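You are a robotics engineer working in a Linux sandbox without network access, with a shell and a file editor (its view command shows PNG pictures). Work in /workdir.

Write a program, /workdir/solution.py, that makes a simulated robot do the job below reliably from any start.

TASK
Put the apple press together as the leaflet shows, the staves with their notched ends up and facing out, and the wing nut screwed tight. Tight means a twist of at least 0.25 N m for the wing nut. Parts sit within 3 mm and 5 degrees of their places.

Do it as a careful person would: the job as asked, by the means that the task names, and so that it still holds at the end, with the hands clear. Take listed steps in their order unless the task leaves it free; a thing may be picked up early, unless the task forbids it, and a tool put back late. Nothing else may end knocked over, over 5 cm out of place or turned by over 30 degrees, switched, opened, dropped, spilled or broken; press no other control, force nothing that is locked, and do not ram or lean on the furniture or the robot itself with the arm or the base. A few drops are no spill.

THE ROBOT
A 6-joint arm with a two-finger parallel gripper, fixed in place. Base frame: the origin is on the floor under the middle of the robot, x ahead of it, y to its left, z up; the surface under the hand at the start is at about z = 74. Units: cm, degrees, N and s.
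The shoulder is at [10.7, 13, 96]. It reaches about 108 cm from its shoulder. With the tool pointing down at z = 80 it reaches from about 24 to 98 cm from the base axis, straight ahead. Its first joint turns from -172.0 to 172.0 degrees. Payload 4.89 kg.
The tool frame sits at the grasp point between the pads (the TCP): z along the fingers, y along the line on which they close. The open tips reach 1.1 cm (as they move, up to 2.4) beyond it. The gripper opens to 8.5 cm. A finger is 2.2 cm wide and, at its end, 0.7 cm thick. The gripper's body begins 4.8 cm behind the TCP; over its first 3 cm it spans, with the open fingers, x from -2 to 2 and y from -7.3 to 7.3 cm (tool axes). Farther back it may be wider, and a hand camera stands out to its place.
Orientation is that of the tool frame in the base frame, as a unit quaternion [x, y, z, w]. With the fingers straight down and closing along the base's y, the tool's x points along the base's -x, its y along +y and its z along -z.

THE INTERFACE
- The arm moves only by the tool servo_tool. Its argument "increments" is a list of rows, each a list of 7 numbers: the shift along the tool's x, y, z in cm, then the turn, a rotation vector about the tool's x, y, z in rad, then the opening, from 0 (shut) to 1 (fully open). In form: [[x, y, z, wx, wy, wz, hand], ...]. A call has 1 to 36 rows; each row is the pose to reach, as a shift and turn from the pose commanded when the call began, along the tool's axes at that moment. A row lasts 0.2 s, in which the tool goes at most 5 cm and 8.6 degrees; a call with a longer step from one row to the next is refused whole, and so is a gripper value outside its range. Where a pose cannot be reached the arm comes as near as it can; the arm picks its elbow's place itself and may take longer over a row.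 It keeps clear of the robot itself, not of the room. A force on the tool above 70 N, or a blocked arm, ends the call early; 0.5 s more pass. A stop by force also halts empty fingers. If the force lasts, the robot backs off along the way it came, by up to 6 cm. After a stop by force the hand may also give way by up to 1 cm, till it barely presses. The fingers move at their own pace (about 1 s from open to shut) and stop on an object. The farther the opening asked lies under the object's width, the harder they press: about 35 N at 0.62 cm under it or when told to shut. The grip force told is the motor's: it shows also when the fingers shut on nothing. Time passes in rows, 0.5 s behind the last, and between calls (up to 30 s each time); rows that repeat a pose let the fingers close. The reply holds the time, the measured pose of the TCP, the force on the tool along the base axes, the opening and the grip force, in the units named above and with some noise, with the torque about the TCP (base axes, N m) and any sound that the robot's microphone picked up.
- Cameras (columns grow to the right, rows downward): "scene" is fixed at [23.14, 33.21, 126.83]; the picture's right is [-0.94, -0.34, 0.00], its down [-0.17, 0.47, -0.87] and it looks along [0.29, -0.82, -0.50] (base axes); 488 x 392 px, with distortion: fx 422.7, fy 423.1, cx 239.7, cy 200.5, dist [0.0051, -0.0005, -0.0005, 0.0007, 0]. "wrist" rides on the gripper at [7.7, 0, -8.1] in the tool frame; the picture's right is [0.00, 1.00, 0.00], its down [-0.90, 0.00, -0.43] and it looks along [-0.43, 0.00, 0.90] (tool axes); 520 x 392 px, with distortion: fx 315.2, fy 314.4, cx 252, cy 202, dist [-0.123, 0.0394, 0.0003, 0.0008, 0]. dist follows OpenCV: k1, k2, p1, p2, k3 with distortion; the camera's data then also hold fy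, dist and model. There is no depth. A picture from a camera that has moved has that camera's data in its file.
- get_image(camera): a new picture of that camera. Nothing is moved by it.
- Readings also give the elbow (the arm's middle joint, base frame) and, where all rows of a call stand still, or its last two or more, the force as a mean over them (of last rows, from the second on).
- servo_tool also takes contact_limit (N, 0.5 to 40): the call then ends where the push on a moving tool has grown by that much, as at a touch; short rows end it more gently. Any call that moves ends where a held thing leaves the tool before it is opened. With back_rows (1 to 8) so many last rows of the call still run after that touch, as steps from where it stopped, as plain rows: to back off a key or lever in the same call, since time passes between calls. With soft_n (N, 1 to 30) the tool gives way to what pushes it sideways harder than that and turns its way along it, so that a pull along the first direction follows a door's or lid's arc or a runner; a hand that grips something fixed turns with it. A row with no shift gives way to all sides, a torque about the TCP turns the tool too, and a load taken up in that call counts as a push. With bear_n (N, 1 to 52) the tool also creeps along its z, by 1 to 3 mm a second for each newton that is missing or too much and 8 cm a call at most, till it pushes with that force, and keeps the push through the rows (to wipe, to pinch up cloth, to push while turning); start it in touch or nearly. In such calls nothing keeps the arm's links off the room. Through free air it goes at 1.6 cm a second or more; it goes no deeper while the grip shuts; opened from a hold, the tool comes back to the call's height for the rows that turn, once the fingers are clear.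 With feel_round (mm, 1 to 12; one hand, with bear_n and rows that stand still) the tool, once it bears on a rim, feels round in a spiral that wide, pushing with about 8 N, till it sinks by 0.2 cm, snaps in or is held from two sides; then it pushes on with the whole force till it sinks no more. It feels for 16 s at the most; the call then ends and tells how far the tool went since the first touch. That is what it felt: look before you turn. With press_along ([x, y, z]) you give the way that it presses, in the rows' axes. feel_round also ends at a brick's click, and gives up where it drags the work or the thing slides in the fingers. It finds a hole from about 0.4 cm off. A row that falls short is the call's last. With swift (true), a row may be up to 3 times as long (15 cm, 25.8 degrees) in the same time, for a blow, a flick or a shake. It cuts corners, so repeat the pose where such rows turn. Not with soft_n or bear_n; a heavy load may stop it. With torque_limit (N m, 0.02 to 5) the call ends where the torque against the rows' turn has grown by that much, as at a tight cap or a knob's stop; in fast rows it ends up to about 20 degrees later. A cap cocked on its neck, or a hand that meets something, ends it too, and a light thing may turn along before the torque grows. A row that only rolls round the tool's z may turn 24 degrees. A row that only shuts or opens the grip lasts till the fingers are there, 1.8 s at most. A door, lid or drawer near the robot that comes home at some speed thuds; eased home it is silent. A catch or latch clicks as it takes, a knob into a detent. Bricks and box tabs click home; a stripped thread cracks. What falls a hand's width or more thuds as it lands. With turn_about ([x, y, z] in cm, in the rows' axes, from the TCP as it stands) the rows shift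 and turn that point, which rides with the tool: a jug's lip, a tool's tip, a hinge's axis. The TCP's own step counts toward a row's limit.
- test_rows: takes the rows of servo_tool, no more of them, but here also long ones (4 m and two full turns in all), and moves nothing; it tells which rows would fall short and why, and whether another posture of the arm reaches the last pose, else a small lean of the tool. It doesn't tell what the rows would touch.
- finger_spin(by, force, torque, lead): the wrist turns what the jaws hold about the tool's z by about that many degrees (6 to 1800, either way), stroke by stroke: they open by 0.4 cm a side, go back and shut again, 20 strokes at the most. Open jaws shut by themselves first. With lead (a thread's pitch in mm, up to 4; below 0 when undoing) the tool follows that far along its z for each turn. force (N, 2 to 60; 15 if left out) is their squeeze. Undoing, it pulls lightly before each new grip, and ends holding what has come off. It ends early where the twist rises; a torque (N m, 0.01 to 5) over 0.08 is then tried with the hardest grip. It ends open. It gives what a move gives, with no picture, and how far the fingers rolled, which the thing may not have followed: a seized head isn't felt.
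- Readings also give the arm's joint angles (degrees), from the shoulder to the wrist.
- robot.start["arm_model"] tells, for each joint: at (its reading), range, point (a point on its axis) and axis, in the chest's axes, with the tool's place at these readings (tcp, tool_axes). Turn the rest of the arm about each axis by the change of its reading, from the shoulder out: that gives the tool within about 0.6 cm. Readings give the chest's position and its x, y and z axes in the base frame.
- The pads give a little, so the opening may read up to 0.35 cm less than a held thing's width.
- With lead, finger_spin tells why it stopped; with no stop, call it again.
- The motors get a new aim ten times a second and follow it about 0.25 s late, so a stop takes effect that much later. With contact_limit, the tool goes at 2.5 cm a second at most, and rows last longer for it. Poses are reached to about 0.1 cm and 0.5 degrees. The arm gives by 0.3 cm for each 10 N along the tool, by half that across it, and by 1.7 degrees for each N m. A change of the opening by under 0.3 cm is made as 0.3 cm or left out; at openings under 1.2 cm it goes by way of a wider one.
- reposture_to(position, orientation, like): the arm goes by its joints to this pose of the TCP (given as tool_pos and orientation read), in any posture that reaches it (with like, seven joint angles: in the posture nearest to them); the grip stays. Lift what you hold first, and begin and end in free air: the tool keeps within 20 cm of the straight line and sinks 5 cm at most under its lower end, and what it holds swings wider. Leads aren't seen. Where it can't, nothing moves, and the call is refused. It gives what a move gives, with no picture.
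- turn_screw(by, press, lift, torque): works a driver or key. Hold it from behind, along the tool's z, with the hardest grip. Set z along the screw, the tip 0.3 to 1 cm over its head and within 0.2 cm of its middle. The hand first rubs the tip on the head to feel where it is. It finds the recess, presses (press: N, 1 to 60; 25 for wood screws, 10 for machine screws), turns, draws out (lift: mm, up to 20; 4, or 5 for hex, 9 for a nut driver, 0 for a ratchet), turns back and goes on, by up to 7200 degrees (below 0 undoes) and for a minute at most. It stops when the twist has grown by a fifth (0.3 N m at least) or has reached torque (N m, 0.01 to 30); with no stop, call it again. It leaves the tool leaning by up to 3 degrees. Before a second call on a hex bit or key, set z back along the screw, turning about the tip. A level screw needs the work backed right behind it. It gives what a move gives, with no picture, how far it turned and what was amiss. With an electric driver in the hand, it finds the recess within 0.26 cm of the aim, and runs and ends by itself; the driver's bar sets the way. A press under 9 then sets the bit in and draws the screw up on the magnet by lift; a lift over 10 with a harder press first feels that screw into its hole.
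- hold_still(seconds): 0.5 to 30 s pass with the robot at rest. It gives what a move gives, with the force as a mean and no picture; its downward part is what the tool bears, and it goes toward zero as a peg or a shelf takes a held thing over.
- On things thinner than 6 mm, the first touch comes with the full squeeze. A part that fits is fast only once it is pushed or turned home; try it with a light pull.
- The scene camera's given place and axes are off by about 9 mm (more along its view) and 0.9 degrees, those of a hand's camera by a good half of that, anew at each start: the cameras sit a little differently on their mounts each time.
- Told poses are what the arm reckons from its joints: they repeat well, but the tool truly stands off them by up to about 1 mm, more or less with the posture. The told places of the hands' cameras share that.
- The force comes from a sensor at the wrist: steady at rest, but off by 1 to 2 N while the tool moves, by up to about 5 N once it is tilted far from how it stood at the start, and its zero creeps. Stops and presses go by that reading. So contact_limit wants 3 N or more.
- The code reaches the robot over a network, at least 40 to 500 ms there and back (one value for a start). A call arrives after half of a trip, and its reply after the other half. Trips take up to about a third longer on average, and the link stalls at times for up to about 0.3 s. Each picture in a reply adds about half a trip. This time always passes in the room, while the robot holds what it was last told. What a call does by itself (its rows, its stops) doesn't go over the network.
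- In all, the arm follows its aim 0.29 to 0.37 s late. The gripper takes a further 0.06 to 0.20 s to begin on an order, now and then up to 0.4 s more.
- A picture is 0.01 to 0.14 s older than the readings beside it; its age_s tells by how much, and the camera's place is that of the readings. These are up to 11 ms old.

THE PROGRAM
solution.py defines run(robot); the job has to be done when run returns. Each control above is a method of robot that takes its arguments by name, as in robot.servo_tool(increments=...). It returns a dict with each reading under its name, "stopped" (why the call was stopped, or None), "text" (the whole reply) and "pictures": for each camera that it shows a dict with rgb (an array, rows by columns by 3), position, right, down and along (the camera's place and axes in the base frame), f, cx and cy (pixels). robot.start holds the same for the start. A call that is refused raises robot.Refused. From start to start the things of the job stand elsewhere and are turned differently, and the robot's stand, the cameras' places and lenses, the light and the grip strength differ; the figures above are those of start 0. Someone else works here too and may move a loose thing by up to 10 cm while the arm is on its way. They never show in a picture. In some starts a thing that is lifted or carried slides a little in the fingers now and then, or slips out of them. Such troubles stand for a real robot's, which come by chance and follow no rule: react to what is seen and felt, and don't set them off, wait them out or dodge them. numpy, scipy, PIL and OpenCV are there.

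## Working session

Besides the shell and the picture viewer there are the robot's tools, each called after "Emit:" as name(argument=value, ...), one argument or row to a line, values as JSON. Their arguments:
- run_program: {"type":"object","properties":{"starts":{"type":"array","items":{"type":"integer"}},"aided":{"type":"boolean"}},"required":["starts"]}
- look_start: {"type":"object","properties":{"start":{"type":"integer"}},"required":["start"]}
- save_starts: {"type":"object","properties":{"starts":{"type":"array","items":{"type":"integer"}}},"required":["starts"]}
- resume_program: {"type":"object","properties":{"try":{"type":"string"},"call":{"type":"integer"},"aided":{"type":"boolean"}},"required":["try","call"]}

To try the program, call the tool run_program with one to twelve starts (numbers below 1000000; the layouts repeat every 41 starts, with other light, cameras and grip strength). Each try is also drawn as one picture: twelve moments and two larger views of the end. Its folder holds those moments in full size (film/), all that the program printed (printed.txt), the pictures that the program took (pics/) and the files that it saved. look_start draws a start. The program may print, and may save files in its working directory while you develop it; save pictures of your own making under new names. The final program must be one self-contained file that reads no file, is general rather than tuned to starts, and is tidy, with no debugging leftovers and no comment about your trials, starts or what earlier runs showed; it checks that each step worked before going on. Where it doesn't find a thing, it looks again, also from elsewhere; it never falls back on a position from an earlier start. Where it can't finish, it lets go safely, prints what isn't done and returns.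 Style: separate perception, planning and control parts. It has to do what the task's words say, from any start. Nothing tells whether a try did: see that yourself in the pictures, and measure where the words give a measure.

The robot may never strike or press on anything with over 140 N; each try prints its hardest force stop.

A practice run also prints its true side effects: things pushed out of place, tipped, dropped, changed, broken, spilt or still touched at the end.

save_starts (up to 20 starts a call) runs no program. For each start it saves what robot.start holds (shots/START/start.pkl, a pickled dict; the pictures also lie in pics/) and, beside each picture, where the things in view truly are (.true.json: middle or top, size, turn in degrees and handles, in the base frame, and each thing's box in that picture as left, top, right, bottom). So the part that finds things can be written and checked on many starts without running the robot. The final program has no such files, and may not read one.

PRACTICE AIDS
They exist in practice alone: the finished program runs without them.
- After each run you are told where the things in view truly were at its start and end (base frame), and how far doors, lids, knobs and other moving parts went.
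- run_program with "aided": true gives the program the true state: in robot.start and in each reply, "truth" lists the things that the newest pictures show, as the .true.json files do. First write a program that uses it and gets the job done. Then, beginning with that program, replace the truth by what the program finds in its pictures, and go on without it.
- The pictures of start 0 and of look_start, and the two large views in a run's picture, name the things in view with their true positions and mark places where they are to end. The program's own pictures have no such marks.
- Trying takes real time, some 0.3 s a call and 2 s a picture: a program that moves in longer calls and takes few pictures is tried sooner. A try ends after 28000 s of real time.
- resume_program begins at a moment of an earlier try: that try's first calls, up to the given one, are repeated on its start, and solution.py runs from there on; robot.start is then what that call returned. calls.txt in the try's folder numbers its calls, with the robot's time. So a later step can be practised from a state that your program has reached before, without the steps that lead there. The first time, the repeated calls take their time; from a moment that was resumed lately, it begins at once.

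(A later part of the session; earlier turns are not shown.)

```bash
cd /workdir/dev; cat src/g_job.py
```

```text
# =============================================================================
# The job
# =============================================================================

STEPS = [STRAINER, *[STAVE] * 8, HOOP, FOLLOWER, BLOCK, COLLAR, NUT]
SEATS = {STRAINER: FLOOR, HOOP: FLOOR + STAVE_SHOULDER, FOLLOWER: 5.4, BLOCK: 14.6, COLLAR: 17.0, NUT: THREAD_START}
NUT_SEAT = 18.2
TIGHT = 0.42
TRIES = 12
PROBES = np.r_[np.zeros((2, 3)), circle(0.2, count=6), circle(0.42, count=10)]
SIDES = ((-65, 62), (65, 62), (160, 75), (0, 45))


class Bench:
    """What stands where on the table, and the looking that keeps this true."""

    def __init__(self, arm):
        self.arm, self.base, self.table = arm, None, None
        self.mounted, self.loose, self.scenery, self.clutter = [], [], [], []

    def things(self, without=None):
        return [thing for thing in [self.base, *self.mounted, *self.loose, *self.scenery] if thing and thing is not without]

    def obstacles(self, without=None):
        return self.things(without) + self.clutter

    def missing(self):
        """The shape of each part that is not accounted for."""
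        known = [thing.shape for thing in [*self.mounted, *self.loose, self.arm.load] if thing]
        return [shape for k, shape in enumerate(STEPS) if STEPS[:k].count(shape) >= known.count(shape)]

    def places(self, shape):
        """The poses on the press that a part of this shape can be put to."""
        if shape is NUT:
            return raised(self.base.pose, SEATS[NUT]) @ spins(30)[:6]
        if shape is not STAVE:
            return [raised(self.base.pose, SEATS[shape]) @ turn("z", 90)]
        pockets = self.base.pose @ spins(45) @ shift(STAVE_MIDDLE, 0, FLOOR)
        pockets = np.array([pose for pose in pockets if all(gap(pose, part.pose)[0] > 1 for part in self.mounted)])
        room = np.min([shape_cloud(STAVE).distance(raised(pockets, height), self.loose) for height in (0, 8)], 0)
        return pockets[room > 0.3] if (room > 0.3).any() else pockets

    def travel(self, goal, opening=None):
        """Takes the hand to a pose by a free route; returns whether there was one."""
        arm = self.arm
        opening = None if arm.load else opening
        for path in itertools.islice(routes(arm.aim, goal, max(arm.opening, opening or 0), self.obstacles(), arm.load), 4):
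            if arm.can_follow(path):
                arm.jaws = opening or arm.jaws
                arm.fly(path)
                return True
        return False

    def look_at(self, point, distance, side, dip):
        for view in views_near(point, distance, bearing(point) + side, dip)[:8]:
            if self.travel(view, WIDEST):
                return [self.arm.picture()]
        return []

    def look_round(self, point, distance, sides=SIDES):
        point = np.r_[point[:2], TABLE + 3]
        return [picture for side, dip in sides for picture in self.look_at(point, distance, side, dip)]

    def survey(self, middle):
        """Looks over the whole table about a bearing, and finds all things; returns whether the base is among them."""
        arm, pictures = self.arm, []
        arm.glide(aloft(arm.aim, 114), 4)
        for side in (0, 45, -45):
            pictures += [arm.picture() for view in survey_views(middle + side) if self.travel(view, WIDEST)]
            arm.eye.balance([picture.raw for picture in pictures])
            if self.meet_base(pictures):
                break
        else:
            return False
        volume = Volume(pictures, *AREA)
        self.scenery += find(HOLDER, volume, pictures, self.things())
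        for shape in LOOKS:
            if shape in STEPS:
                self.loose += find(shape, volume, pictures, self.things(), STEPS.count(shape))
        self.table = table_in(pictures)
        self.search(self.base.middle)
        self.clutter = [Thing(Clutter(pictures, self.things()), np.eye(4))]
        return True

    def meet_base(self, pictures):
        """Finds the base, adds close pictures of it, and by them finds how the camera sits on the hand."""
        volume = Volume(pictures, *AREA, cell=1.0)
        for pose in volume.candidates(BASE, resting(BASE), ALL_WAYS, 2):
            self.base, self.arm.eye.mount = Thing(BASE, pose), CAMERA_MOUNT
            fit(self.base, in_view(self.base, pictures), reaches=(14, 10, 6, 4, 3), calibrate=True)
            self.scenery = find(LEAFLET, volume, pictures, [self.base], least=0.2)
            centre = carry(self.base.pose, 5 * UP)
            close = [picture for side, dip in ((-95, 70), (0, 50), (95, 70)) for picture in self.look_at(centre, 33, side, dip)]
            pictures[:0] = close
            fit(self.base, in_view(self.base, pictures), reaches=(12, 8, 5, 3), calibrate=True)
            self.base = best_fit(BASE, self.base.pose @ spins(45), close, reaches=(3, 2))[0]
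            share = fit(self.base, in_view(self.base, pictures), reaches=(3, 2, 2), calibrate=True)
            log("base %.2f" % share)  #D
            if share > 0.5:
                return True
        return False

    def follow_base(self):
        """Finds the base again; what is mounted goes with it."""
        pictures, base = self.look_round(self.base.pose[:3, 3], 40), self.base
        volume = Volume(pictures, base.middle[:2] - 30, base.middle[:2] + 30)
        starts = [base.pose]
        for pose in volume.candidates(BASE, resting(BASE), ALL_WAYS, 1):
            starts += list(best_fit(BASE, [pose], pictures, reaches=(10, 6, 3))[0].pose @ spins(45))
        seen = best_fit(BASE, starts, pictures, self.scenery, (6, 3, 2))[0]
        for _ in range(2):
            change = seen.pose @ inverse(base.pose)
            for thing in [base, *self.mounted]:
                thing.pose = change @ thing.pose
            fit(seen, pictures or [self.arm.picture()], reaches=(3, 2), others=self.things(base))
        log("  base again", base.pose[:2, 3], heading_of(base.pose))  #D
        return pictures

    def take_stock(self, point, pictures):
        """Strikes off the parts that the pictures don't show where they were, and looks in them for all that are missing."""
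        near = [part for part in self.loose if np.linalg.norm((part.middle - point)[:2]) < 28]
        gone = [part for part in near if belied(part, pictures, self.things(part), 0.45)]
        self.loose = [part for part in self.loose if part not in gone]
        for shape in self.missing():
            keep("hunt", shape, pictures, self.things(), point)  #D
            part = hunt(shape, pictures, self.things(), point)
            if part and part.askew:
                closer = self.look_round(part.middle, 28 + max(part.middle[2] - TABLE - 3, 0))
                keep("hunt", shape, closer, self.things(), part.middle)  #D
                part = hunt(shape, closer, self.things(), part.middle) or part
            if part:
                self.loose.append(part)

    def review(self, point):
        """Brings the knowledge of things about a point up to date."""
        if np.linalg.norm((point - self.base.middle)[:2]) < 18:
            self.take_stock(point, self.follow_base())
        else:
            self.take_stock(point, self.look_round(point, 42))

    def search(self, point, shapes=STEPS):
        """Looks about a point in ever wider rings, for as long as a part of these shapes is missing."""
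        for spot in point + np.r_[np.zeros((1, 3)), circle(28, count=6), circle(56, count=12)]:
            if set(self.missing()) & set(shapes) and self.table.distance(spot) < 0:
                self.take_stock(spot, self.look_round(spot, 48, ((-40, 55), (40, 55), (-130, 72), (120, 72))))

    def confirm(self, part, pictures):
        """Whether the last picture shows the part about where it was; all of them then refine its pose."""
        look, others, shape = LOOKS[part.shape], self.things(part), part.shape
        if part.askew:
            seen = best_fit(shape, [part.pose], part.askew + pictures, others, (3, 2), ANY_WAY)[0]
            share = 1 - belied(seen, pictures[-1:], others, 0.35)
            seen = laid_to_rest(seen, part.askew)
        else:
            seen, share = best_fit(shape, [spun(part.pose, shape, degrees) for degrees in look.spins], pictures[-1:], others, look.reaches)
            if len(pictures) > 1 and np.linalg.norm(seen.middle - part.middle) < 0.5:
                seen = best_fit(shape, [part.pose, seen.pose], pictures, others, (3, 2))[0]
        log("  confirm %.2f" % share, off(part.pose, seen.pose))  #D
        if share > 0.42:
            part.pose = seen.pose
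        else:  #D
            overlay("%04d_lost" % self.arm.reading["t"], pictures[-1], [seen], others=others)  #D
        return share > 0.42

    def sight_base(self, picture):
        """The change of pose that takes the base to where the picture shows it."""
        seen, others = Thing(BASE, self.base.pose), self.things(self.base)
        share = fit(seen, [picture], [0.15, 0.15, 0.003, 0.0005, 0.0005, 0.02], others=others)
        log("  base %.2f" % share, off(self.base.pose, seen.pose)[[0, 1, 5]])  #D
        overlay("%04d_base" % picture.time, picture, [seen], others=others)  #D
        if gap(seen.pose, self.base.pose)[0] > 0.4 or belied(seen, [picture], others, 0.25):
            raise Setback("the base is not where it was", self.base.middle)
        return seen.pose @ inverse(self.base.pose)


class Job:
    """The steps of the leaflet, each tried again until it is seen and felt to have worked."""

    def __init__(self, robot):
        self.robot, self.arm = robot, Arm(robot)
        self.bench = Bench(self.arm)
        self.move, self.shunned = None, []

    def planner(self, shape):
        return Planner(shape, self.bench.places(shape), self.bench.obstacles(), self.bench.table, self.shunned)

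    def choose(self, shape):
        """The next part to take, and a move for it that has a free route."""
        bench = self.bench
        parts = [part for part in bench.loose if part.shape is shape]
        for _ in range(6 if parts else 0):
            part, move = self.planner(shape).fetch(parts)
            log(shape.name, part.middle, "cost %.1f" % move.cost, move.final, "lean %.0f" % (180 - lean_of(part.pose @ move.hold)))  #D
            if not np.isfinite(move.cost):
                break
            start, goal = raised(part.pose, 2.5) @ move.hold, raised(move.target, self.height_over(shape, move)) @ move.hold
            if next(routes(start, goal, move.grasp.width, bench.obstacles(part), Thing(shape, inverse(move.hold))), None) is not None:
                return part, move
            self.shunned += [part.pose @ move.hold, move.target @ move.hold]
        raise Setback(f"found no way to move the {shape.name}", parts[0].middle if parts else bench.base.middle)

    @staticmethod
    def height_over(shape, move):
        return overhead(shape, move.target) if move.final else 2.0

    def approach(self, part, move):
        """Brings the open hand round a part, looking twice on the way; returns the move as it is then."""
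        arm, planned, pictures = self.arm, part.pose @ move.hold, []
        for back in (4.0, 0.0):
            pictures.append(arm.picture())
            if not self.bench.confirm(part, pictures):
                self.bench.loose.remove(part)
                raise Setback(f"the {part.shape.name} is not where it was", part.middle)
            move = adapted(move, part, planned)
            goal = part.pose @ move.hold
            if gap(planned, goal)[0] > 1.0 or gap(planned, goal)[1] > 10:
                raise Setback(f"the {part.shape.name} stands otherwise than was thought")
            if arm.feel_toward(goal @ shift(z=-back), 0.5, 6) and gap(arm.pose, goal)[0] > 0.35:
                raise Setback(f"the hand met something on its way to the {part.shape.name}", part.middle)
        return move

    def take(self, part, move):
        """Grips a part and lifts it."""
        arm, planned, jaws = self.arm, part.pose @ move.hold, jaws_round(move.grasp, True)
        clear = planned @ shift(z=-STAND_OFF)
        if not self.bench.travel(clear, jaws):
            self.shunned.append(planned)
            raise Setback(f"found no way to the {part.shape.name}")
        try:
            move = self.approach(part, move)
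            slack = to_twist(inverse(arm.pose) @ part.pose @ move.hold) * [1, 0, 1, 0, 1, 0]
            arm.set_jaws(0)
            say(arm, "shut")  #D
            if abs(arm.opening - move.grasp.width) > 0.5:
                arm.set_jaws(jaws)
                raise Setback(f"the fingers did not close squarely on the {part.shape.name}", part.middle)
        except Setback:
            self.shunned.append(planned)
            arm.glide(clear)
            raise
        self.bench.loose.remove(part)
        self.move, arm.load = move, Load(part.shape, from_twist(slack) @ inverse(move.hold), arm.opening)
        sabotage(self, "lift")  #D
        arm.glide(raised(arm.aim, 2.5), 1.0)

    def bring(self, move, doubt):
        """Carries the load to just above its target, looking at both; returns the tool's pose for the target."""
        arm, bench, load = self.arm, self.bench, self.arm.load
        height = self.height_over(load.shape, move)
        if not bench.travel(raised(move.target, height) @ inverse(load.pose)):
            self.shunned.append(move.target @ move.hold)
            raise Setback(f"found no way to carry the {load.shape.name}")
        sabotage(self, "over")  #D
        picture = arm.picture()
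        keep("held", load.shape, [picture], bench.things(), load.pose)  #D
        share = load.follow(picture, bench.things(), doubt)
        if not move.final:
            return move.target @ inverse(load.pose)
        if share < 0.2:
            raise Setback(f"the {load.shape.name} is not in the fingers as it was taken")
        change = bench.sight_base(picture)
        if height > move.entry + 2:
            arm.glide(raised(move.target, move.entry + 1.5) @ inverse(load.pose))
            change = bench.sight_base(arm.picture())
        return change @ move.target @ inverse(load.pose)

    def lower(self, goal, entry):
        """Lowers the load by touch toward a goal; returns how far short of it the load comes to rest."""
        arm, stops = self.arm, 0
        arm.line_up(raised(goal, entry + 0.6), arm.load.pose[:3, 3])
        while stops < 4:
            short = arm.pose[2, 3] - goal[2, 3]
            if short > entry - 0.5 > 0.3:
                stopped = arm.feel_toward(raised(arm.aim, entry - 0.8 - short), 0.2, 4 + 3 * stops)
            elif short > 1.2:
                stopped = arm.feel_toward(raised(arm.aim, 0.6 - short), 0.5, 7 + 2 * stops)
            else:
                stopped = arm.feel_toward(raised(arm.aim, -1.5 - short), 0.2, 5 + 2 * stops)
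            short, stops = arm.pose[2, 3] - goal[2, 3], stops + stopped
            say(arm, "down %s" % loc(goal @ arm.load.pose, arm.pose @ arm.load.pose))  #D
            if stopped and short < 0.3 or short < -1.2:
                break
        return short

    def seat(self, move):
        """Lowers the load into its place; where it lands on a rim, looks again and then feels round for the way in."""
        arm, name = self.arm, self.arm.load.shape.name
        for k, offset in enumerate(PROBES):
            goal = self.bring(move, 1 - k) if k < 2 else goal
            short = self.lower(shift(*offset) @ goal, move.entry)
            log("   seat %d short %.2f" % (k, short), "err", (inverse(flat(0, 0, heading_of(goal), 0))[:3, :3] @ off(goal @ arm.load.pose, arm.pose @ arm.load.pose)[:3])[:2])  #D
            if -1.0 < short < min(0.55 * move.entry, 0.8):
                return
            arm.glide(raised(arm.aim, move.entry + 0.8 - short), 1.0)
        self.shunned.append(move.target @ move.hold)
        raise Setback(f"the {name} would not go into its place", self.bench.base.middle)

    def release(self, move):
        """Lets go of the load and draws the hand back; returns the part."""
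        arm = self.arm
        part, arm.load = Thing(arm.load.shape, move.target), None
        (self.bench.mounted if move.final else self.bench.loose).append(part)
        arm.set_jaws(jaws_round(move.grasp, False))
        arm.glide(arm.aim @ shift(z=-STAND_OFF))
        return part

    def put_down(self, move):
        """Sets the load down on the table."""
        self.lower(self.bring(move, 1), move.entry)
        part = self.release(move)
        if lean_of(part.pose) > 1:
            self.bench.loose.remove(part)
            self.bench.review(part.middle)

    def put_on(self, move):
        """Puts the load on the press, and looks whether it stays there."""
        arm, bench = self.arm, self.bench
        self.seat(move)
        part = self.release(move)
        picture = arm.picture()
        overlay("%04d_left" % picture.time, picture, [part], others=bench.things(part))  #D
        if belied(part, [picture], bench.things(part), 0.2):
            bench.mounted.remove(part)
            bench.review(part.middle)
            if part.shape in bench.missing():
                bench.mounted.append(part)

    def screw_on(self, move):
        """Sets the nut on the spindle and turns it, stroke by stroke, until it is tight."""
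        arm = self.arm
        targets = move.target @ spins(10)
        roll = joints_for(targets @ inverse(arm.load.pose))[:, 5]
        move = move._replace(target=targets[np.nan_to_num(np.abs(roll + 155), nan=360).argmin()])
        self.seat(move)
        top, turned, stroke = arm.pose[2, 3], 0, 250
        for _ in range(30):
            start = arm.pose
            stopped = arm.roll(stroke, bear_n=4, soft_n=2, torque_limit=0.2)
            stroke = wrap(heading_of(start) - heading_of(arm.pose) - stroke / 2) + stroke / 2
            say(arm, "turn %.0f %s %s" % (stroke, off(start, arm.pose)[:3], arm.reading["wrist_torque"]))  #D
            if arm.load:
                self.try_thread()
            if stopped and self.tighten():
                log("   tight after", turned + stroke)  #D
                arm.set_jaws(NUT_SPAN + 1.4)
                arm.glide(raised(arm.aim, STAND_OFF))
                self.bench.mounted.append(Thing(NUT, flat(*self.bench.base.pose[:2, 3], heading_of(arm.pose) + 90, TABLE + NUT_SEAT)))
                return
            turned, stroke = turned + stroke, 180
            self.regrip((start[:2, 3] + arm.pose[:2, 3]) / 2, top - min(0.15 + PITCH * turned / 360, THREAD_START - NUT_SEAT))
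        arm.set_jaws(NUT_SPAN + 1.4)
        arm.glide(raised(arm.aim, STAND_OFF))
        raise Setback("the wing nut does not get tight", self.bench.base.middle)

    def try_thread(self):
        """Pulls lightly at the nut, which is no load any more if the thread holds it."""
        arm = self.arm
        seated = arm.pose
        if not arm.feel_toward(raised(seated, 0.9), 0.1, 8):
            raise Setback("the wing nut did not take the thread")
        say(arm, "pull %s" % off(seated, arm.pose))  #D
        arm.load = None
        arm.glide(seated)

    def regrip(self, centre, height):
        """Lets go of the nut and takes it again half a turn back, if the wrist has room for that."""
        arm = self.arm
        upright = flat(*centre, heading_of(arm.pose), height) @ turn("x", 180)
        back = 180 if arm.reading["joint angles"][-1] > 15 else 0
        arm.set_jaws(NUT_SPAN + 1.4)
        arm.fly([upright @ turn("z", -angle) for angle in range(0, back + 1, 20)])
        arm.set_jaws(0)

    def tighten(self):
        """Turns on in small steps; returns whether the twist has become enough."""
        for _ in range(10):
            self.arm.roll(3)
            log("   twist", self.arm.reading["wrist_torque"])  #D
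            if self.arm.reading["wrist_torque"][2] > TIGHT:
                return True
        return False

    def empty_hand(self):
        """Puts a load that could not be mounted down on the table."""
        for move in self.planner(self.arm.load.shape).set_aside(self.move):
            return self.put_down(move)
        raise Setback(f"found no place to put the {self.arm.load.shape.name} down")

    def mount(self, shape):
        """Gets one more part of a shape onto the press; returns whether it is there."""
        arm, bench, count, where = self.arm, self.bench, len(self.bench.mounted), None
        self.shunned = []
        for _ in range(TRIES):
            try:
                if where is not None:
                    point, where = where, None
                    bench.review(point)
                    bench.search(point, [shape])
                if arm.load:
                    self.empty_hand()
                self.take(*self.choose(shape))
                if not self.move.final:
                    self.put_down(self.move)
                elif shape is NUT:
                    self.screw_on(self.move)
                else:
                    self.put_on(self.move)
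            except Setback as setback:
                print(f"Setback: {setback}")
                where = setback.where
                say(arm, "at %s" % arm.pose[:3, 3])  #D
            if len(bench.mounted) > count:
                return True
        return False

    def assemble(self):
        """Does the steps in their order, as far as they can be done."""
        scene = self.robot.start["pictures"]["scene"]
        eye, along = np.array(scene["position"]), np.array(scene["along"])
        if self.bench.base or self.bench.survey(bearing(eye + along * (TABLE + 6 - eye[2]) / along[2])):
            for shape in STEPS[len(self.bench.mounted):]:
                save_state(self)  #D
                if not self.mount(shape):
                    break

    def finish(self):
        """Leaves the hand empty and clear of the press, looks at the result and tells what is not done."""
        arm, bench = self.arm, self.bench
        if arm.load:
            self.empty_hand()
        if bench.mounted:
            pictures = bench.look_round(bench.base.pose[:3, 3], 45, SIDES[:2])
            for part in bench.mounted[9:]:
                if belied(part, pictures, bench.things(part), 0.2):
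                    print(f"The {part.shape.name} is not seen in its place.")


def run(robot):
    robot = Counted(robot)  #D
    job = Job(robot)
    resume(job)  #D
    for stage in (job.assemble, job.finish):
        try:
            stage()
        except Setback as setback:
            print(f"Setback: {setback}")
    left = [shape.name for shape in STEPS[len(job.bench.mounted):]]
    print("Not mounted: " + ", ".join(left) if left else "The press is put together and its wing nut is tight.")
    print(" " * 1600)  #D
```

```bash
cd /workdir/dev; cat src/e_plan.py src/f_arm.py
```

```text
# =============================================================================
# Planning: the arm's joints, room to move, grasps and routes
# =============================================================================

SHOULDER = np.array([6.0, 0.0, 96.0])
UPPER_ARM, FOREARM, WRIST_SIDE, WRIST_DROP, HAND_LENGTH = 42.5, 39.22, 13.39, 10.0, 24.2
JOINT_LOW = np.array([-113.0, -85.0, 5.0, -55.0, 12.0, -172.0])
JOINT_HIGH = np.array([150.0, 105.0, 158.0, 255.0, 165.0, 172.0])
FAR = 4.0
STAND_OFF = 9.0


def swing_axes(swing):
    zero = np.zeros_like(swing)
    return np.stack([np.cos(swing), np.sin(swing), zero], -1), np.stack([-np.sin(swing), np.cos(swing), zero], -1)


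def arm_at(joints):
    """For rows of six joint angles: the tool's poses, and the elbow and the three wrist joints."""
    swing, lift, bend, pitch, yaw, roll = np.radians(joints).T[..., None]
    out, side = swing_axes(swing[:, 0])
    elbow = SHOULDER + UPPER_ARM * (np.sin(lift) * out + np.cos(lift) * UP)
    first = elbow + FOREARM * (np.sin(lift + bend) * out + np.cos(lift + bend) * UP)
    slope = lift + bend - pitch
    ahead = np.cos(slope) * out - np.sin(slope) * UP
    second = first + WRIST_SIDE * side
    third = second + WRIST_DROP * ahead
    z = np.cos(yaw) * side - np.sin(yaw) * (np.cos(slope) * UP + np.sin(slope) * out)
    x = -np.cos(roll) * ahead - np.sin(roll) * np.cross(z, ahead)
    poses = np.tile(np.eye(4), (len(joints), 1, 1))
    poses[:, :3] = np.stack([x, np.cross(z, x), z, third + HAND_LENGTH * z], -1)
    return poses, (elbow, first, second, third)


def joints_for(poses):
    """The joint angles, elbow up, for each of the tool's poses; NaN where it is out of reach."""
    x, z = poses[:, :3, 0], poses[:, :3, 2]
    third = poses[:, :3, 3] - HAND_LENGTH * z - SHOULDER
    with np.errstate(invalid="ignore", divide="ignore"):
        swing = np.arctan2(third[:, 1], third[:, 0]) - np.arcsin(WRIST_SIDE / np.hypot(third[:, 0], third[:, 1]))
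        out, side = swing_axes(swing)
        ahead = unit(np.cross(z, side))
        first = third - WRIST_DROP * ahead
        along, up = (first * out).sum(1), first[:, 2]
        bend = np.arccos((along ** 2 + up ** 2 - UPPER_ARM ** 2 - FOREARM ** 2) / (2 * UPPER_ARM * FOREARM))
        lift = np.arctan2(along, up) - np.arctan2(FOREARM * np.sin(bend), UPPER_ARM + FOREARM * np.cos(bend))
        slope = np.arctan2(-ahead[:, 2], (ahead * out).sum(1))
        roll = np.arctan2(-(x * np.cross(z, ahead)).sum(1), -(x * ahead).sum(1))
        joints = np.degrees(np.c_[swing, lift, bend, lift + bend - slope, np.arccos((z * side).sum(1)), roll])
        joints[~((joints > JOINT_LOW) & (joints < JOINT_HIGH)).all(1)] = np.nan
    return joints


def strain(joints):
    """How near each posture is to the ends of the joints' ranges."""
    room = np.minimum(joints - JOINT_LOW, JOINT_HIGH - joints)
    return (np.clip(1 - room / [12, 10, 30, 30, 35, 12], 0, 1) ** 2).sum(1)


def arm_balls(joints):
    """Balls that cover the arm behind the gripper, and how far they and the hand keep from the robot itself."""
    poses, (elbow, first, second, third) = arm_at(joints)
    side, z = (second - first) / WRIST_SIDE, poses[:, :3, 2]

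    def chain(a, b, count):
        return a[:, None] + (b - a)[:, None] * np.linspace(0, 1, count)[:, None]

    upper = chain(SHOULDER + 13.8 * side, elbow + 13.8 * side, 8)
    fore = chain(elbow, first, 9)
    wrist = np.concatenate([chain(first - 2 * side, second, 4), chain(second, third, 3)], 1)
    hand = chain(third - 2 * z, third + 9 * z, 4)
    balls = np.concatenate([upper, fore, wrist, hand], 1)
    radii = np.r_[np.full(8, 6.5), np.full(9, 5.0), np.full(7, 5.0), np.full(4, 4.8)]
    corners = np.array([(8.2, 0, -10.3), (0, 5, -7), (0, -5, -7), (0, 0, 0), (-3.5, 0, -10.5), (0, 0, -12)])
    outer = np.concatenate([corners @ poses[:, :3, :3].swapaxes(1, 2) + poses[:, None, :3, 3], hand], 1)
    column = np.broadcast_to(SHOULDER + np.outer(np.arange(-40, 8, 6), UP), (len(joints), 8, 3))
    inner = np.concatenate([upper, fore, column], 1)
    apart = np.linalg.norm(outer[:, :, None] - inner[:, None], axis=-1)
    apart -= np.r_[np.full(6, 3.0), np.full(4, 4.5)][:, None] + np.r_[np.full(8, 7.0), np.full(9, 5.0), np.full(8, 11.0)]
    return balls, radii, apart.min((1, 2))


class Cloud:
    """Points on the skin of some solids, in bunches, for quick tests of distance."""

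    def __init__(self, solids, spacing=1.0):
        points = np.concatenate([solid.skin(spacing) for solid in solids])
        bunches = [points[np.unique(np.round(points / 0.35), axis=0, return_index=True)[1]]]
        while len(bunches[0]) > 40:
            ordered = [bunch[np.argsort(bunch[:, np.ptp(bunch, axis=0).argmax()])] for bunch in bunches]
            bunches = [half for bunch in ordered for half in np.array_split(bunch, 2)]
        self.points = np.array([np.resize(bunch, (len(bunches[0]), 3)) for bunch in bunches])
        self.centres = (self.points.min(1) + self.points.max(1)) / 2
        self.radii = np.linalg.norm(self.points - self.centres[:, None], axis=2).max(1)

    def distance(self, poses, things):
        """For each pose of the cloud, its distance to the nearest of the things, up to FAR."""
        least = np.full(len(poses), FAR)
        for thing in things:
            local = (inverse(thing.pose) @ poses)[:, :3].swapaxes(1, 2)
            rough = thing.shape.distance(self.centres @ local[:, :3] + local[:, 3:])
            pose, bunch = np.nonzero(rough - self.radii < np.minimum(least, (rough + self.radii).min(1) + 1e-6)[:, None])
            fine = thing.shape.distance(self.points[bunch] @ local[pose, :3] + local[pose, 3:])
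            np.minimum.at(least, pose, fine.min(1))
        return least


@functools.lru_cache(None)
def hand_cloud(opening):
    return Cloud(make_hand(opening).bulk)


@functools.lru_cache(None)
def shape_cloud(shape):
    return Cloud(shape.bulk)


TABLE_TOP = Thing(Shape("table", "table", [box((-300, 300), (-300, 300), (-50, 0))]), flat(0, 0))


def clearances(poses, opening, things, own=()):
    """For each pose of the tool: its joints, the room between robot and things, and that to the table and own.

    The room is below zero where the pose is out of reach.
    """
    joints = joints_for(poses)
    room, under = np.full((2, len(poses)), -1.0)
    live = np.nonzero(~np.isnan(joints[:, 0]))[0]
    cloud = hand_cloud(round(min(opening, WIDEST), 1))
    under[live] = cloud.distance(poses[live], [TABLE_TOP, *own])
    live = live[under[live] > -0.5]
    if len(live):
        balls, radii, least = arm_balls(joints[live])
        least = np.where(least > 0, FAR, -1)
        for thing in [TABLE_TOP, *things]:
            least = np.minimum(least, (thing.shape.distance(carry(inverse(thing.pose), balls)) - radii).min(1))
        room[live] = np.minimum(least, cloud.distance(poses[live], things))
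    return joints, room, under


Grasp = namedtuple("Grasp", "pose width cost")


def pinches(lowest, closing, down, width, tilts, cost=0.0, best=0.0):
    """Grasps that close along an axis, leaning about it from down, with the pads reaching as far as lowest."""
    closing, down = np.array(closing, float), np.array(down, float)
    across = np.cross(closing, down)
    grasps = []
    for tilt, sign in itertools.product(tilts, (1, -1)):
        s, c = np.sin(np.radians(tilt)), np.cos(np.radians(tilt))
        z, y = c * down - s * across, sign * closing
        tip = lowest - 1.1 * abs(s) * down - 1.2 * s * across
        pose = frame(np.c_[np.cross(y, z), y, z], tip - tip_reach(width) * z)
        grasps.append(Grasp(pose, width, cost + (abs(abs(tilt) - best) / 30) ** 2))
    return grasps


def camera_low(grasps):
    """The grasps in which the camera is on the lower side of the hand, and sees what hangs under it."""
    return [grasp for grasp in grasps if grasp.pose[2, 0] < 0]


def both_ways(*tilts):
    return sorted({sign * tilt for tilt in tilts for sign in (1, -1)})


def spins(step_degrees):
    return np.array([turn("z", angle) for angle in np.arange(0, 360, step_degrees)])


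class Handling:
    """How a part may be held.

    grasps are for putting it on the press, others only for setting it down elsewhere, upright or else
    in one of the tilts; turns leave it looking the same; it comes down on its place from the height entry.
    """

    def __init__(self, grasps, others, turns, entry, tilts=()):
        self.grasps, self.turns, self.entry, self.tilts = grasps + others, turns, entry, tilts
        self.final = np.arange(len(self.grasps)) < len(grasps)


def either_side(lowest, closing, down, width, tilts, cost=0.0, best=0.0):
    """Pinches of a part that lies on one side or the other; lowest is given as a point and a depth."""
    point, depth = lowest
    return [grasp for way in (down, -down) for grasp in pinches(point + depth * way, closing, way, width, tilts, cost, best)]


X, Y, Z = np.eye(3)
HANDLING = {
    STAVE: Handling(
        camera_low(pinches((-0.175, 0, 8.9), X, -Z, 1.05, both_ways(8, 16, 24, 32, 40), best=24)),
        pinches((-0.175, 0, 8.9), X, -Z, 1.05, both_ways(0, 52, 64, 76), 0.3)
        + pinches((0, 0, 7.8), Y, -Z, 3.8, both_ways(0, 12, 24, 36, 48, 60, 72, 84), 0.3)
        + either_side((7.0 * Z, 0.48), Y, X, 3.8, both_ways(0, 20, 35, 45, 55), 0.3, 45)
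        + either_side((3.5 * Z, 0.48), Y, X, 3.8, both_ways(0, 25), 1.0)
        + either_side((5.5 * Z, 0.6), X, Y, 1.4, both_ways(0, 25), 1.0),
        spins(360), RING_TOP - FLOOR, [turn("y", 90), turn("y", -90), turn("x", 90), turn("x", -90)]),
    STRAINER: Handling(
        pinches((0, 0, 0.6), X, -Z, 2.4, (32, 38, 44, 50, 56), best=38),
        pinches((0, 0, 0.6), X, -Z, 2.4, (0, 15, 64)) + pinches((0, 2.8, 0.19), Z, -Y, 0.38, (0,), 2.0),
        spins(15), SPINDLE_TOP - FLOOR, [turn("x", 45)]),
    HOOP: Handling(
        pinches((8.3, 0, 0.2), Y, -Z, 1.35, (0, -12, -24, -36, -48), best=12), [], spins(180), 2.5),
    FOLLOWER: Handling(
        pinches((0, 0, 7.0), X, -Z, 2.95, (20, 28, 36, 44, 52), best=24),
        pinches((0, 0, 6.0), X, -Z, 2.95, (0, 20, 40, 55, 65, 72, 80, 88)), spins(15), 14.5),
    BLOCK: Handling(
        pinches((0, 0, 0.5), Y, -Z, 4.2, both_ways(0, 12, 24, 36, 48)),
        pinches((0, 0.5, 1.17), Z, -Y, 2.35, both_ways(0, 20), 2.0), spins(180), 5.3, [turn("x", 48), turn("x", 132)]),
    COLLAR: Handling(
        pinches((0, 0, 0.15), X, -Z, 3.7, (0, 12, 24, 36)), pinches((0, 0, 0.15), X, -Z, 3.7, (48, 56)), spins(15), 2.9),
    NUT: Handling(
        pinches((0, 0, 1.0), X, -Z, NUT_SPAN, (0,)),
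        either_side((2.06 * Z, 1.03), X, Y, NUT_SPAN, both_ways(0, 30, 38, 45, 52), best=45)
        + either_side((1.0 * Z, 0.55), Z, Y, 2.0, (0,), 2.0),
        spins(180), SPINDLE_TOP - THREAD_START, [turn("x", 90), turn("x", -90)]),
}


def jaws_round(grasp, taking):
    """The opening with which the hand comes to a part or leaves it."""
    return min(grasp.width + (2.4 if taking else 1.2), WIDEST)


def grasp_costs(shape, pose, things, shunned, taking, rise, usable):
    """For each usable grasp and each turn of a part at this pose, the cost of taking or leaving it there.

    Poses of the tool like those shunned cost more.
    """
    handling = HANDLING[shape]
    costs = np.full((len(handling.grasps), len(handling.turns)), np.inf)
    backs = np.array([shift(z=-back) for back in (0, 2, 4.5, STAND_OFF)])
    rises = np.array([shift(z=height) for height in np.linspace(0, rise, int(rise / 2.5) + 2)[1:]])
    for width in {grasp.width for grasp in handling.grasps}:
        chosen = [k for k, grasp in enumerate(handling.grasps) if grasp.width == width and usable[k]]
        if not chosen:
            continue
        tools = (pose @ handling.turns @ np.array([handling.grasps[k].pose for k in chosen])[:, None]).reshape(-1, 4, 4)
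        opening = jaws_round(handling.grasps[chosen[0]], taking)
        stages = [(np.eye(4), back, opening, [Thing(shape, pose)]) for back in backs]
        stages += [(up, np.eye(4), width, []) for up in rises]
        live, worst = np.arange(len(tools)), np.zeros(len(tools))
        for up, back, jaws, own in stages:
            joints, room, under = clearances(up @ tools[live] @ back, jaws, things, own)
            if own and not back[2, 3]:
                first = np.full((len(tools), 6), np.nan)
                first[live] = joints
            cost = 2 * strain(joints) + 4 * np.clip(1 - room / 2, 0, 1) ** 2
            worst[live] = np.maximum(worst[live], cost)
            live = live[(room > 0.25) & (under > 0.08) & (np.abs(joints - first[live]).max(1) < 90)]
        found = np.full(len(tools), np.inf)
        found[live] = worst[live]
        for other in shunned:
            found += 4 * ((np.linalg.norm((tools - other)[:, :3, 3], axis=1) < 2.5) & ((tools * other)[:, :3, :3].sum((1, 2)) > 2.85))
        costs[chosen] = found.reshape(len(chosen), -1)
    return costs + np.array([grasp.cost / 2 for grasp in handling.grasps])[:, None]


def straight(start, goal, spacing=2.0):
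    distance, angle = gap(start, goal)
    count = int(np.ceil(max(distance / spacing, angle / (1.9 * spacing), 1e-9)))
    return np.array([between(start, goal, (k + 1) / count) for k in range(count)])


def sweep(start, goal):
    """The tool's poses while the joints go evenly from one posture to another."""
    a, b = joints_for(np.array([start, goal]))
    if np.abs(a - b).max() < 1e-6:
        return goal[None]
    poses = arm_at(np.linspace(a, b, 400))[0]
    moved = np.linalg.norm(np.diff(poses[:, :3, 3], axis=0), axis=1)
    turned = np.degrees(np.linalg.norm(np.diff(poses[:, :3, :3], axis=0), axis=(1, 2)) / np.sqrt(2))
    way = np.cumsum(np.maximum(moved / 1.7, turned / 3.2))
    picked = np.searchsorted(way, np.linspace(0, way[-1], int(way[-1]) + 2)[1:-1])
    return np.concatenate([poses[picked + 1], goal[None]])


def aloft(pose, height):
    """The pose raised to a height, and drawn in or out as far as it takes to be in easy reach."""
    if pose[2, 3] >= height:
        return pose
    out = unit((pose[:3, 3] - SHOULDER) * [1, 1, 0])
    pulls = np.array([0, -1, 1, -2, 2, -4, 4, -6, 6, -9, 9, -12, 12, -16, -20])
    poses = np.array([shift(*(pull * out + (height - pose[2, 3]) * UP)) @ pose for pull in pulls])
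    joints = joints_for(poses)
    cost = np.nan_to_num(np.abs(pulls) + 3 * strain(joints), nan=np.inf)
    return poses[cost.argmin()] if np.isfinite(cost.min()) else None


def passable(path, opening, things, held, margin):
    """Whether robot and load keep the margin along a path; straight above its ends less will do."""
    joints, room, under = clearances(path, opening, things)
    if np.isnan(joints).any() or np.abs(np.diff(joints, axis=0)).max() > 30:
        return False
    rooms = [room, under]
    if held:
        rooms.append(shape_cloud(held.shape).distance(path @ held.pose, [TABLE_TOP, *things]))
    steps = np.diff(path, axis=0)
    way = np.r_[0, np.cumsum(np.linalg.norm(steps[:, :2, 3], axis=1) + 3 * np.linalg.norm(steps[:, :3, :3], axis=(1, 2)))]
    for room in rooms:
        ends = np.minimum(min(room[0], 1) - 0.3 + 0.2 * way, min(room[-1], 1) - 0.3 + 0.2 * (way[-1] - way))
        if (room < np.minimum(margin, ends)).any():
            return False
    return True


def routes(start, goal, opening, things, held=None):
    """Yields free paths between two poses: the low and direct ones first."""
    def vias():
        for height in (0, 92, 97, 102, 107, 112, 118):
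            yield aloft(start, height), aloft(goal, height)
        for rise, height in itertools.product((5, 10), (102, 110, 118)):
            ends = [raised(pose, np.clip(height - pose[2, 3], 0, rise)) for pose in (start, goal)]
            yield ends[0], aloft(start, height), aloft(goal, height), ends[1]
        joints = joints_for(np.array([start, goal]))
        for height, lift, bend in itertools.product((0, 100, 108, 116), (-5, -25), (85, 105)):
            tucked = [arm_at(np.array([[q[0], lift, bend, lift + bend + 10, 90, q[5]]]))[0][0] for q in joints]
            yield aloft(start, height), *tucked, aloft(goal, height)

    for margin in (3.0, 1.5):
        for via in vias():
            if any(pose is None for pose in via) or np.isnan(joints_for(np.array(via))).any():
                continue
            legs = [straight(start, via[0]), *map(sweep, via, via[1:]), straight(via[-1], goal)]
            if passable(np.concatenate([start[None], *legs]), opening, things, held, margin):
                yield np.concatenate([leg[(len(leg) - 1) % 2::2] for leg in legs])


def view_of(point, distance, heading, dip):
    """The tool's pose at which the camera looks at a point, toward a heading and so far below level."""
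    return shift(*point) @ turn("z", heading + 90) @ turn("x", 90 + dip) @ shift(z=-distance) @ inverse(CAMERA_MOUNT)


def bearing(point):
    return np.degrees(np.arctan2(point[1] - SHOULDER[1], point[0] - SHOULDER[0]))


def survey_views(middle):
    """Views from high above anything on the table, on arcs about the robot either side of a bearing."""
    arcs = [(33, 124, 72, side) for side in (-22, 9, 40)]
    arcs += [(radius, 122, 66, side) for radius, side in ((56, 38), (68, 24), (56, 10), (68, -4), (56, -18), (68, -30))]
    views = []
    for radius, height, dip, side in arcs:
        heading = max(middle + side, -90)
        views.append(view_of(carry(flat(*SHOULDER[:2], heading, 0), (radius, 0, height)), 0, heading, dip))
    return views


def views_near(point, distance, heading, dip):
    """Views of a point that are in easy reach, those most like the one asked for first."""
    options = list(itertools.product((0, 6, 12, 20), (0, -25, 25, -50, 50, -80, 80, 180), (0, -12, 12, -24)))
    poses = np.array([view_of(point, distance + far, heading + side, dip + up) for far, side, up in options])
    cost = np.abs(options) @ [0.08, 0.02, 0.05] + 3 * strain(joints_for(poses))
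    return poses[np.argsort(cost)[:np.isfinite(cost).sum()]]


Move = namedtuple("Move", "grasp hold target entry final cost")
EASY = 6.0


def spots_for(shape, things, table, near):
    """Places with free table round them, in easy reach and not far from a point."""
    points = grid(np.arange(-20, 90, 3.0), np.arange(-90, 90, 3.0), [TABLE + 1]).reshape(-1, 3)
    points = points[table.distance(points) < -shape.radius - 4]
    room = np.min([thing.shape.distance(carry(inverse(thing.pose), points + z * UP)) for thing in things for z in (0, 8)], 0)
    cost = (np.abs(np.linalg.norm((points - SHOULDER)[:, :2], axis=1) - 60) / 10) ** 2
    cost += np.clip(16 - room, 0, None) ** 2 / 15 + np.linalg.norm(points - near, axis=1) / 30
    cost[(room < shape.radius + 2) | (np.vectorize(bearing, signature="(3)->()")(points) < -95)] = np.inf
    spots = []
    while len(spots) < 3 and np.isfinite(cost.min(initial=np.inf)):
        spots.append(points[cost.argmin()])
        cost[np.linalg.norm(points - spots[-1], axis=1) < 9] = np.inf
    return spots


def overhead(shape, place):
    """How far above its place a part hangs clear of the press."""
    return max(HANDLING[shape].entry, TABLE + FLOOR + STAVE_HEIGHT - place[2, 3]) + 1.5


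class Planner:
    """Plans the moves of parts of one shape toward their places."""

    def __init__(self, shape, places, things, table, shunned):
        self.shape, self.places, self.things, self.table, self.shunned = shape, places, things, table, shunned
        self.handling = HANDLING[shape]
        self.every = np.ones(len(self.handling.grasps), bool)

    def costs(self, pose, part, taking, rise, usable):
        others = [thing for thing in self.things if thing is not part]
        return grasp_costs(self.shape, pose, others, self.shunned, taking, rise, usable)

    def mounting(self, part):
        return [self.costs(place, part, False, overhead(self.shape, place), self.handling.final) for place in self.places]

    def cheapest(self, taking, targets, leaving, onward, final):
        """The move with the least cost of taking, leaving and going on from there."""
        total = taking.min(1) + np.min(leaving, 2) + np.reshape(onward, (-1, 1))
        target, k = np.unravel_index(total.argmin(), total.shape)
        start, end = self.handling.turns[taking[k].argmin()], self.handling.turns[leaving[target][k].argmin()]
        grasp, entry = self.handling.grasps[k], self.handling.entry if final else 0.5
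        return Move(grasp, start @ grasp.pose, targets[target] @ end @ inverse(start), entry, final, total.min())

    def direct(self, part):
        """The best way to take a part straight to one of the places."""
        taking = self.costs(part.pose, part, True, 2.5, self.handling.final)
        return self.cheapest(taking, self.places, self.mounting(part), 0, True)

    def detour(self, taking, part=None):
        """The best way to a free spot on the table, from which the part can be taken anew."""
        others = [thing for thing in self.things if thing is not part]
        spots = spots_for(self.shape, others, self.table, self.places[0][:3, 3])
        mounting, moves = np.min(self.mounting(part), (0, 2)), []
        for tilts in ([np.eye(4)], self.handling.tilts):
            headings = np.arange(0, 360 / (1 if moves else len(self.handling.turns)), 30)
            stops = [flat(*spot[:2], heading, 0) @ resting(self.shape, tilt) for spot in spots for heading in headings for tilt in tilts]
            if stops and not any(np.isfinite(move.cost) for move in moves):
                usable = np.isfinite(taking.min(1)) | self.handling.final
                there = [self.costs(stop, part, True, 2.5, usable) for stop in stops]
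                onward = np.minimum((np.min(there, 2) + mounting).min(1), 3 * EASY) + EASY / 2
                moves.append(self.cheapest(taking, stops, there, onward, False))
        return moves[-1:]

    def fetch(self, parts):
        """The part that is best taken next, and its move."""
        options = [(part, self.direct(part)) for part in parts]
        for part, move in sorted(options, key=lambda option: option[1].cost):
            if min(option[1].cost for option in options) > EASY + (len(options) > len(parts)) * 2 * EASY:
                options += [(part, move) for move in self.detour(self.costs(part.pose, part, True, 2.5, self.every), part)]
        return min(options, key=lambda option: option[1].cost)

    def set_aside(self, move):
        """The move that puts the part in the hand down on the table."""
        taking = np.array([[0 if grasp is move.grasp else np.inf] for grasp in self.handling.grasps])
        return [other._replace(hold=move.hold, target=other.target @ other.hold @ inverse(move.hold))
                for other in self.detour(taking) if np.isfinite(other.cost)]


def adapted(move, part, planned):
    """The move for a part whose pose is now better known, with the hand as near as may be to the planned pose."""
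    turns = HANDLING[part.shape].turns
    turns = spins(1) if len(turns) > 2 else turns
    spin = turns[(part.pose @ turns @ move.hold * planned)[:, :3, :3].sum((1, 2)).argmax()]
    return move._replace(hold=spin @ move.hold, target=move.target @ inverse(spin))
# =============================================================================
# Control: moving the arm and working the gripper
# =============================================================================


class Setback(Exception):
    """A step did not come off and may be tried again; where is the point about which to look first."""

    def __init__(self, reason, where=None):
        super().__init__(reason)
        self.where = where


class Arm:
    """The robot's arm.

    All rows count from the pose last commanded, which is not told; aim is the estimate of it.
    After a touch it is known only roughly, and each move through free air then improves it.
    """

    def __init__(self, robot):
        self.robot, self.reading, self.eye = robot, robot.start, Eye()
        self.aim, self.jaws, self.samples, self.load = self.pose, WIDEST, 1, None

    @property
    def pose(self):
        return frame(Rotation.from_quat(self.reading["orientation"]).as_matrix(), self.reading["tool_pos"])

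    @property
    def opening(self):
        return self.reading["opening"]

    def rows(self, poses):
        """The poses as rows of the servo; turns run on smoothly past half a circle."""
        rows, last = [], np.zeros(3)
        for pose in poses:
            twist = to_twist(inverse(self.aim) @ pose)
            other_way = twist[3:] * (1 - 2 * np.pi / max(np.linalg.norm(twist[3:]), 1e-9))
            last = min(twist[3:], other_way, key=lambda turning: np.linalg.norm(turning - last))
            rows.append([*map(float, twist[:3]), *map(float, last), self.jaws / WIDEST])
        return rows

    def follow(self, poses, **options):
        """Goes through the poses; returns why it was stopped, if it was."""
        for first in range(0, len(poses), 20):
            batch = poses[first:first + 20]
            try:
                self.reading = self.robot.servo_tool(increments=self.rows(batch), **options)
            except self.robot.Refused as refusal:
                raise Setback(f"a move was refused: {refusal}") from refusal
            stopped, self.aim = self.reading["stopped"], batch[-1]
            if stopped or "bear_n" in options or "soft_n" in options:
                self.aim, self.samples = self.pose, 0
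            self.mind_load()
            if stopped:
                return stopped
        return None

    def mind_load(self):
        if self.load and self.opening < 0.4 * self.load.width:
            load, self.load = self.load, None
            raise Setback(f"the {load.shape.name} slipped out of the fingers", carry(self.pose, load.middle))

    def fly(self, poses):
        """Goes through the poses in free air."""
        stopped = self.follow(poses)
        if stopped or gap(self.pose, poses[-1])[0] > 1.5:
            self.aim, self.samples = self.pose, 0
            self.rest()
            raise Setback(stopped or "the arm fell short of its way", self.pose[:3, 3])
        self.samples = min(self.samples + 1, 6)
        self.aim = between(self.aim, self.pose, 1 / self.samples)

    def can_follow(self, poses):
        picked = np.unique(np.linspace(0, len(poses) - 1, 30).astype(int))
        return "would fall short" not in self.robot.test_rows(increments=self.rows(poses[picked]))

    def glide(self, pose, spacing=2.0):
        self.fly(straight(self.aim, pose, spacing))

    def feel_toward(self, pose, spacing, limit, **options):
        """Moves toward a pose until the push has grown by the limit; returns whether it was stopped."""
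        return bool(self.follow(straight(self.aim, pose, spacing), contact_limit=limit, **options))

    def line_up(self, pose, point):
        """Goes to a pose, with a point that rides on the tool exactly over its place."""
        self.glide(pose, 0.5)
        for _ in range(3):
            error = carry(self.pose, point) - carry(pose, point)
            if np.hypot(*error[:2]) < 0.04:
                break
            self.aim = shift(*error) @ pose
            self.follow([pose])

    def roll(self, degrees, **options):
        """Turns about the tool's own axis."""
        angles = np.linspace(0, degrees, int(abs(degrees) / 20) + 2)[1:]
        return self.follow([self.aim @ turn("z", angle) for angle in angles], **options)

    def set_jaws(self, opening):
        self.jaws = float(np.clip(opening, 0, WIDEST))
        return self.follow([self.aim] * 2)

    def rest(self):
        self.reading = self.robot.hold_still(seconds=1.0)
        self.mind_load()

    def picture(self):
        Picture.time = self.reading["t"]  #D
        return Picture(self.robot.get_image(camera="wrist")["pictures"]["wrist"], self.eye, self.opening, self.load)
```

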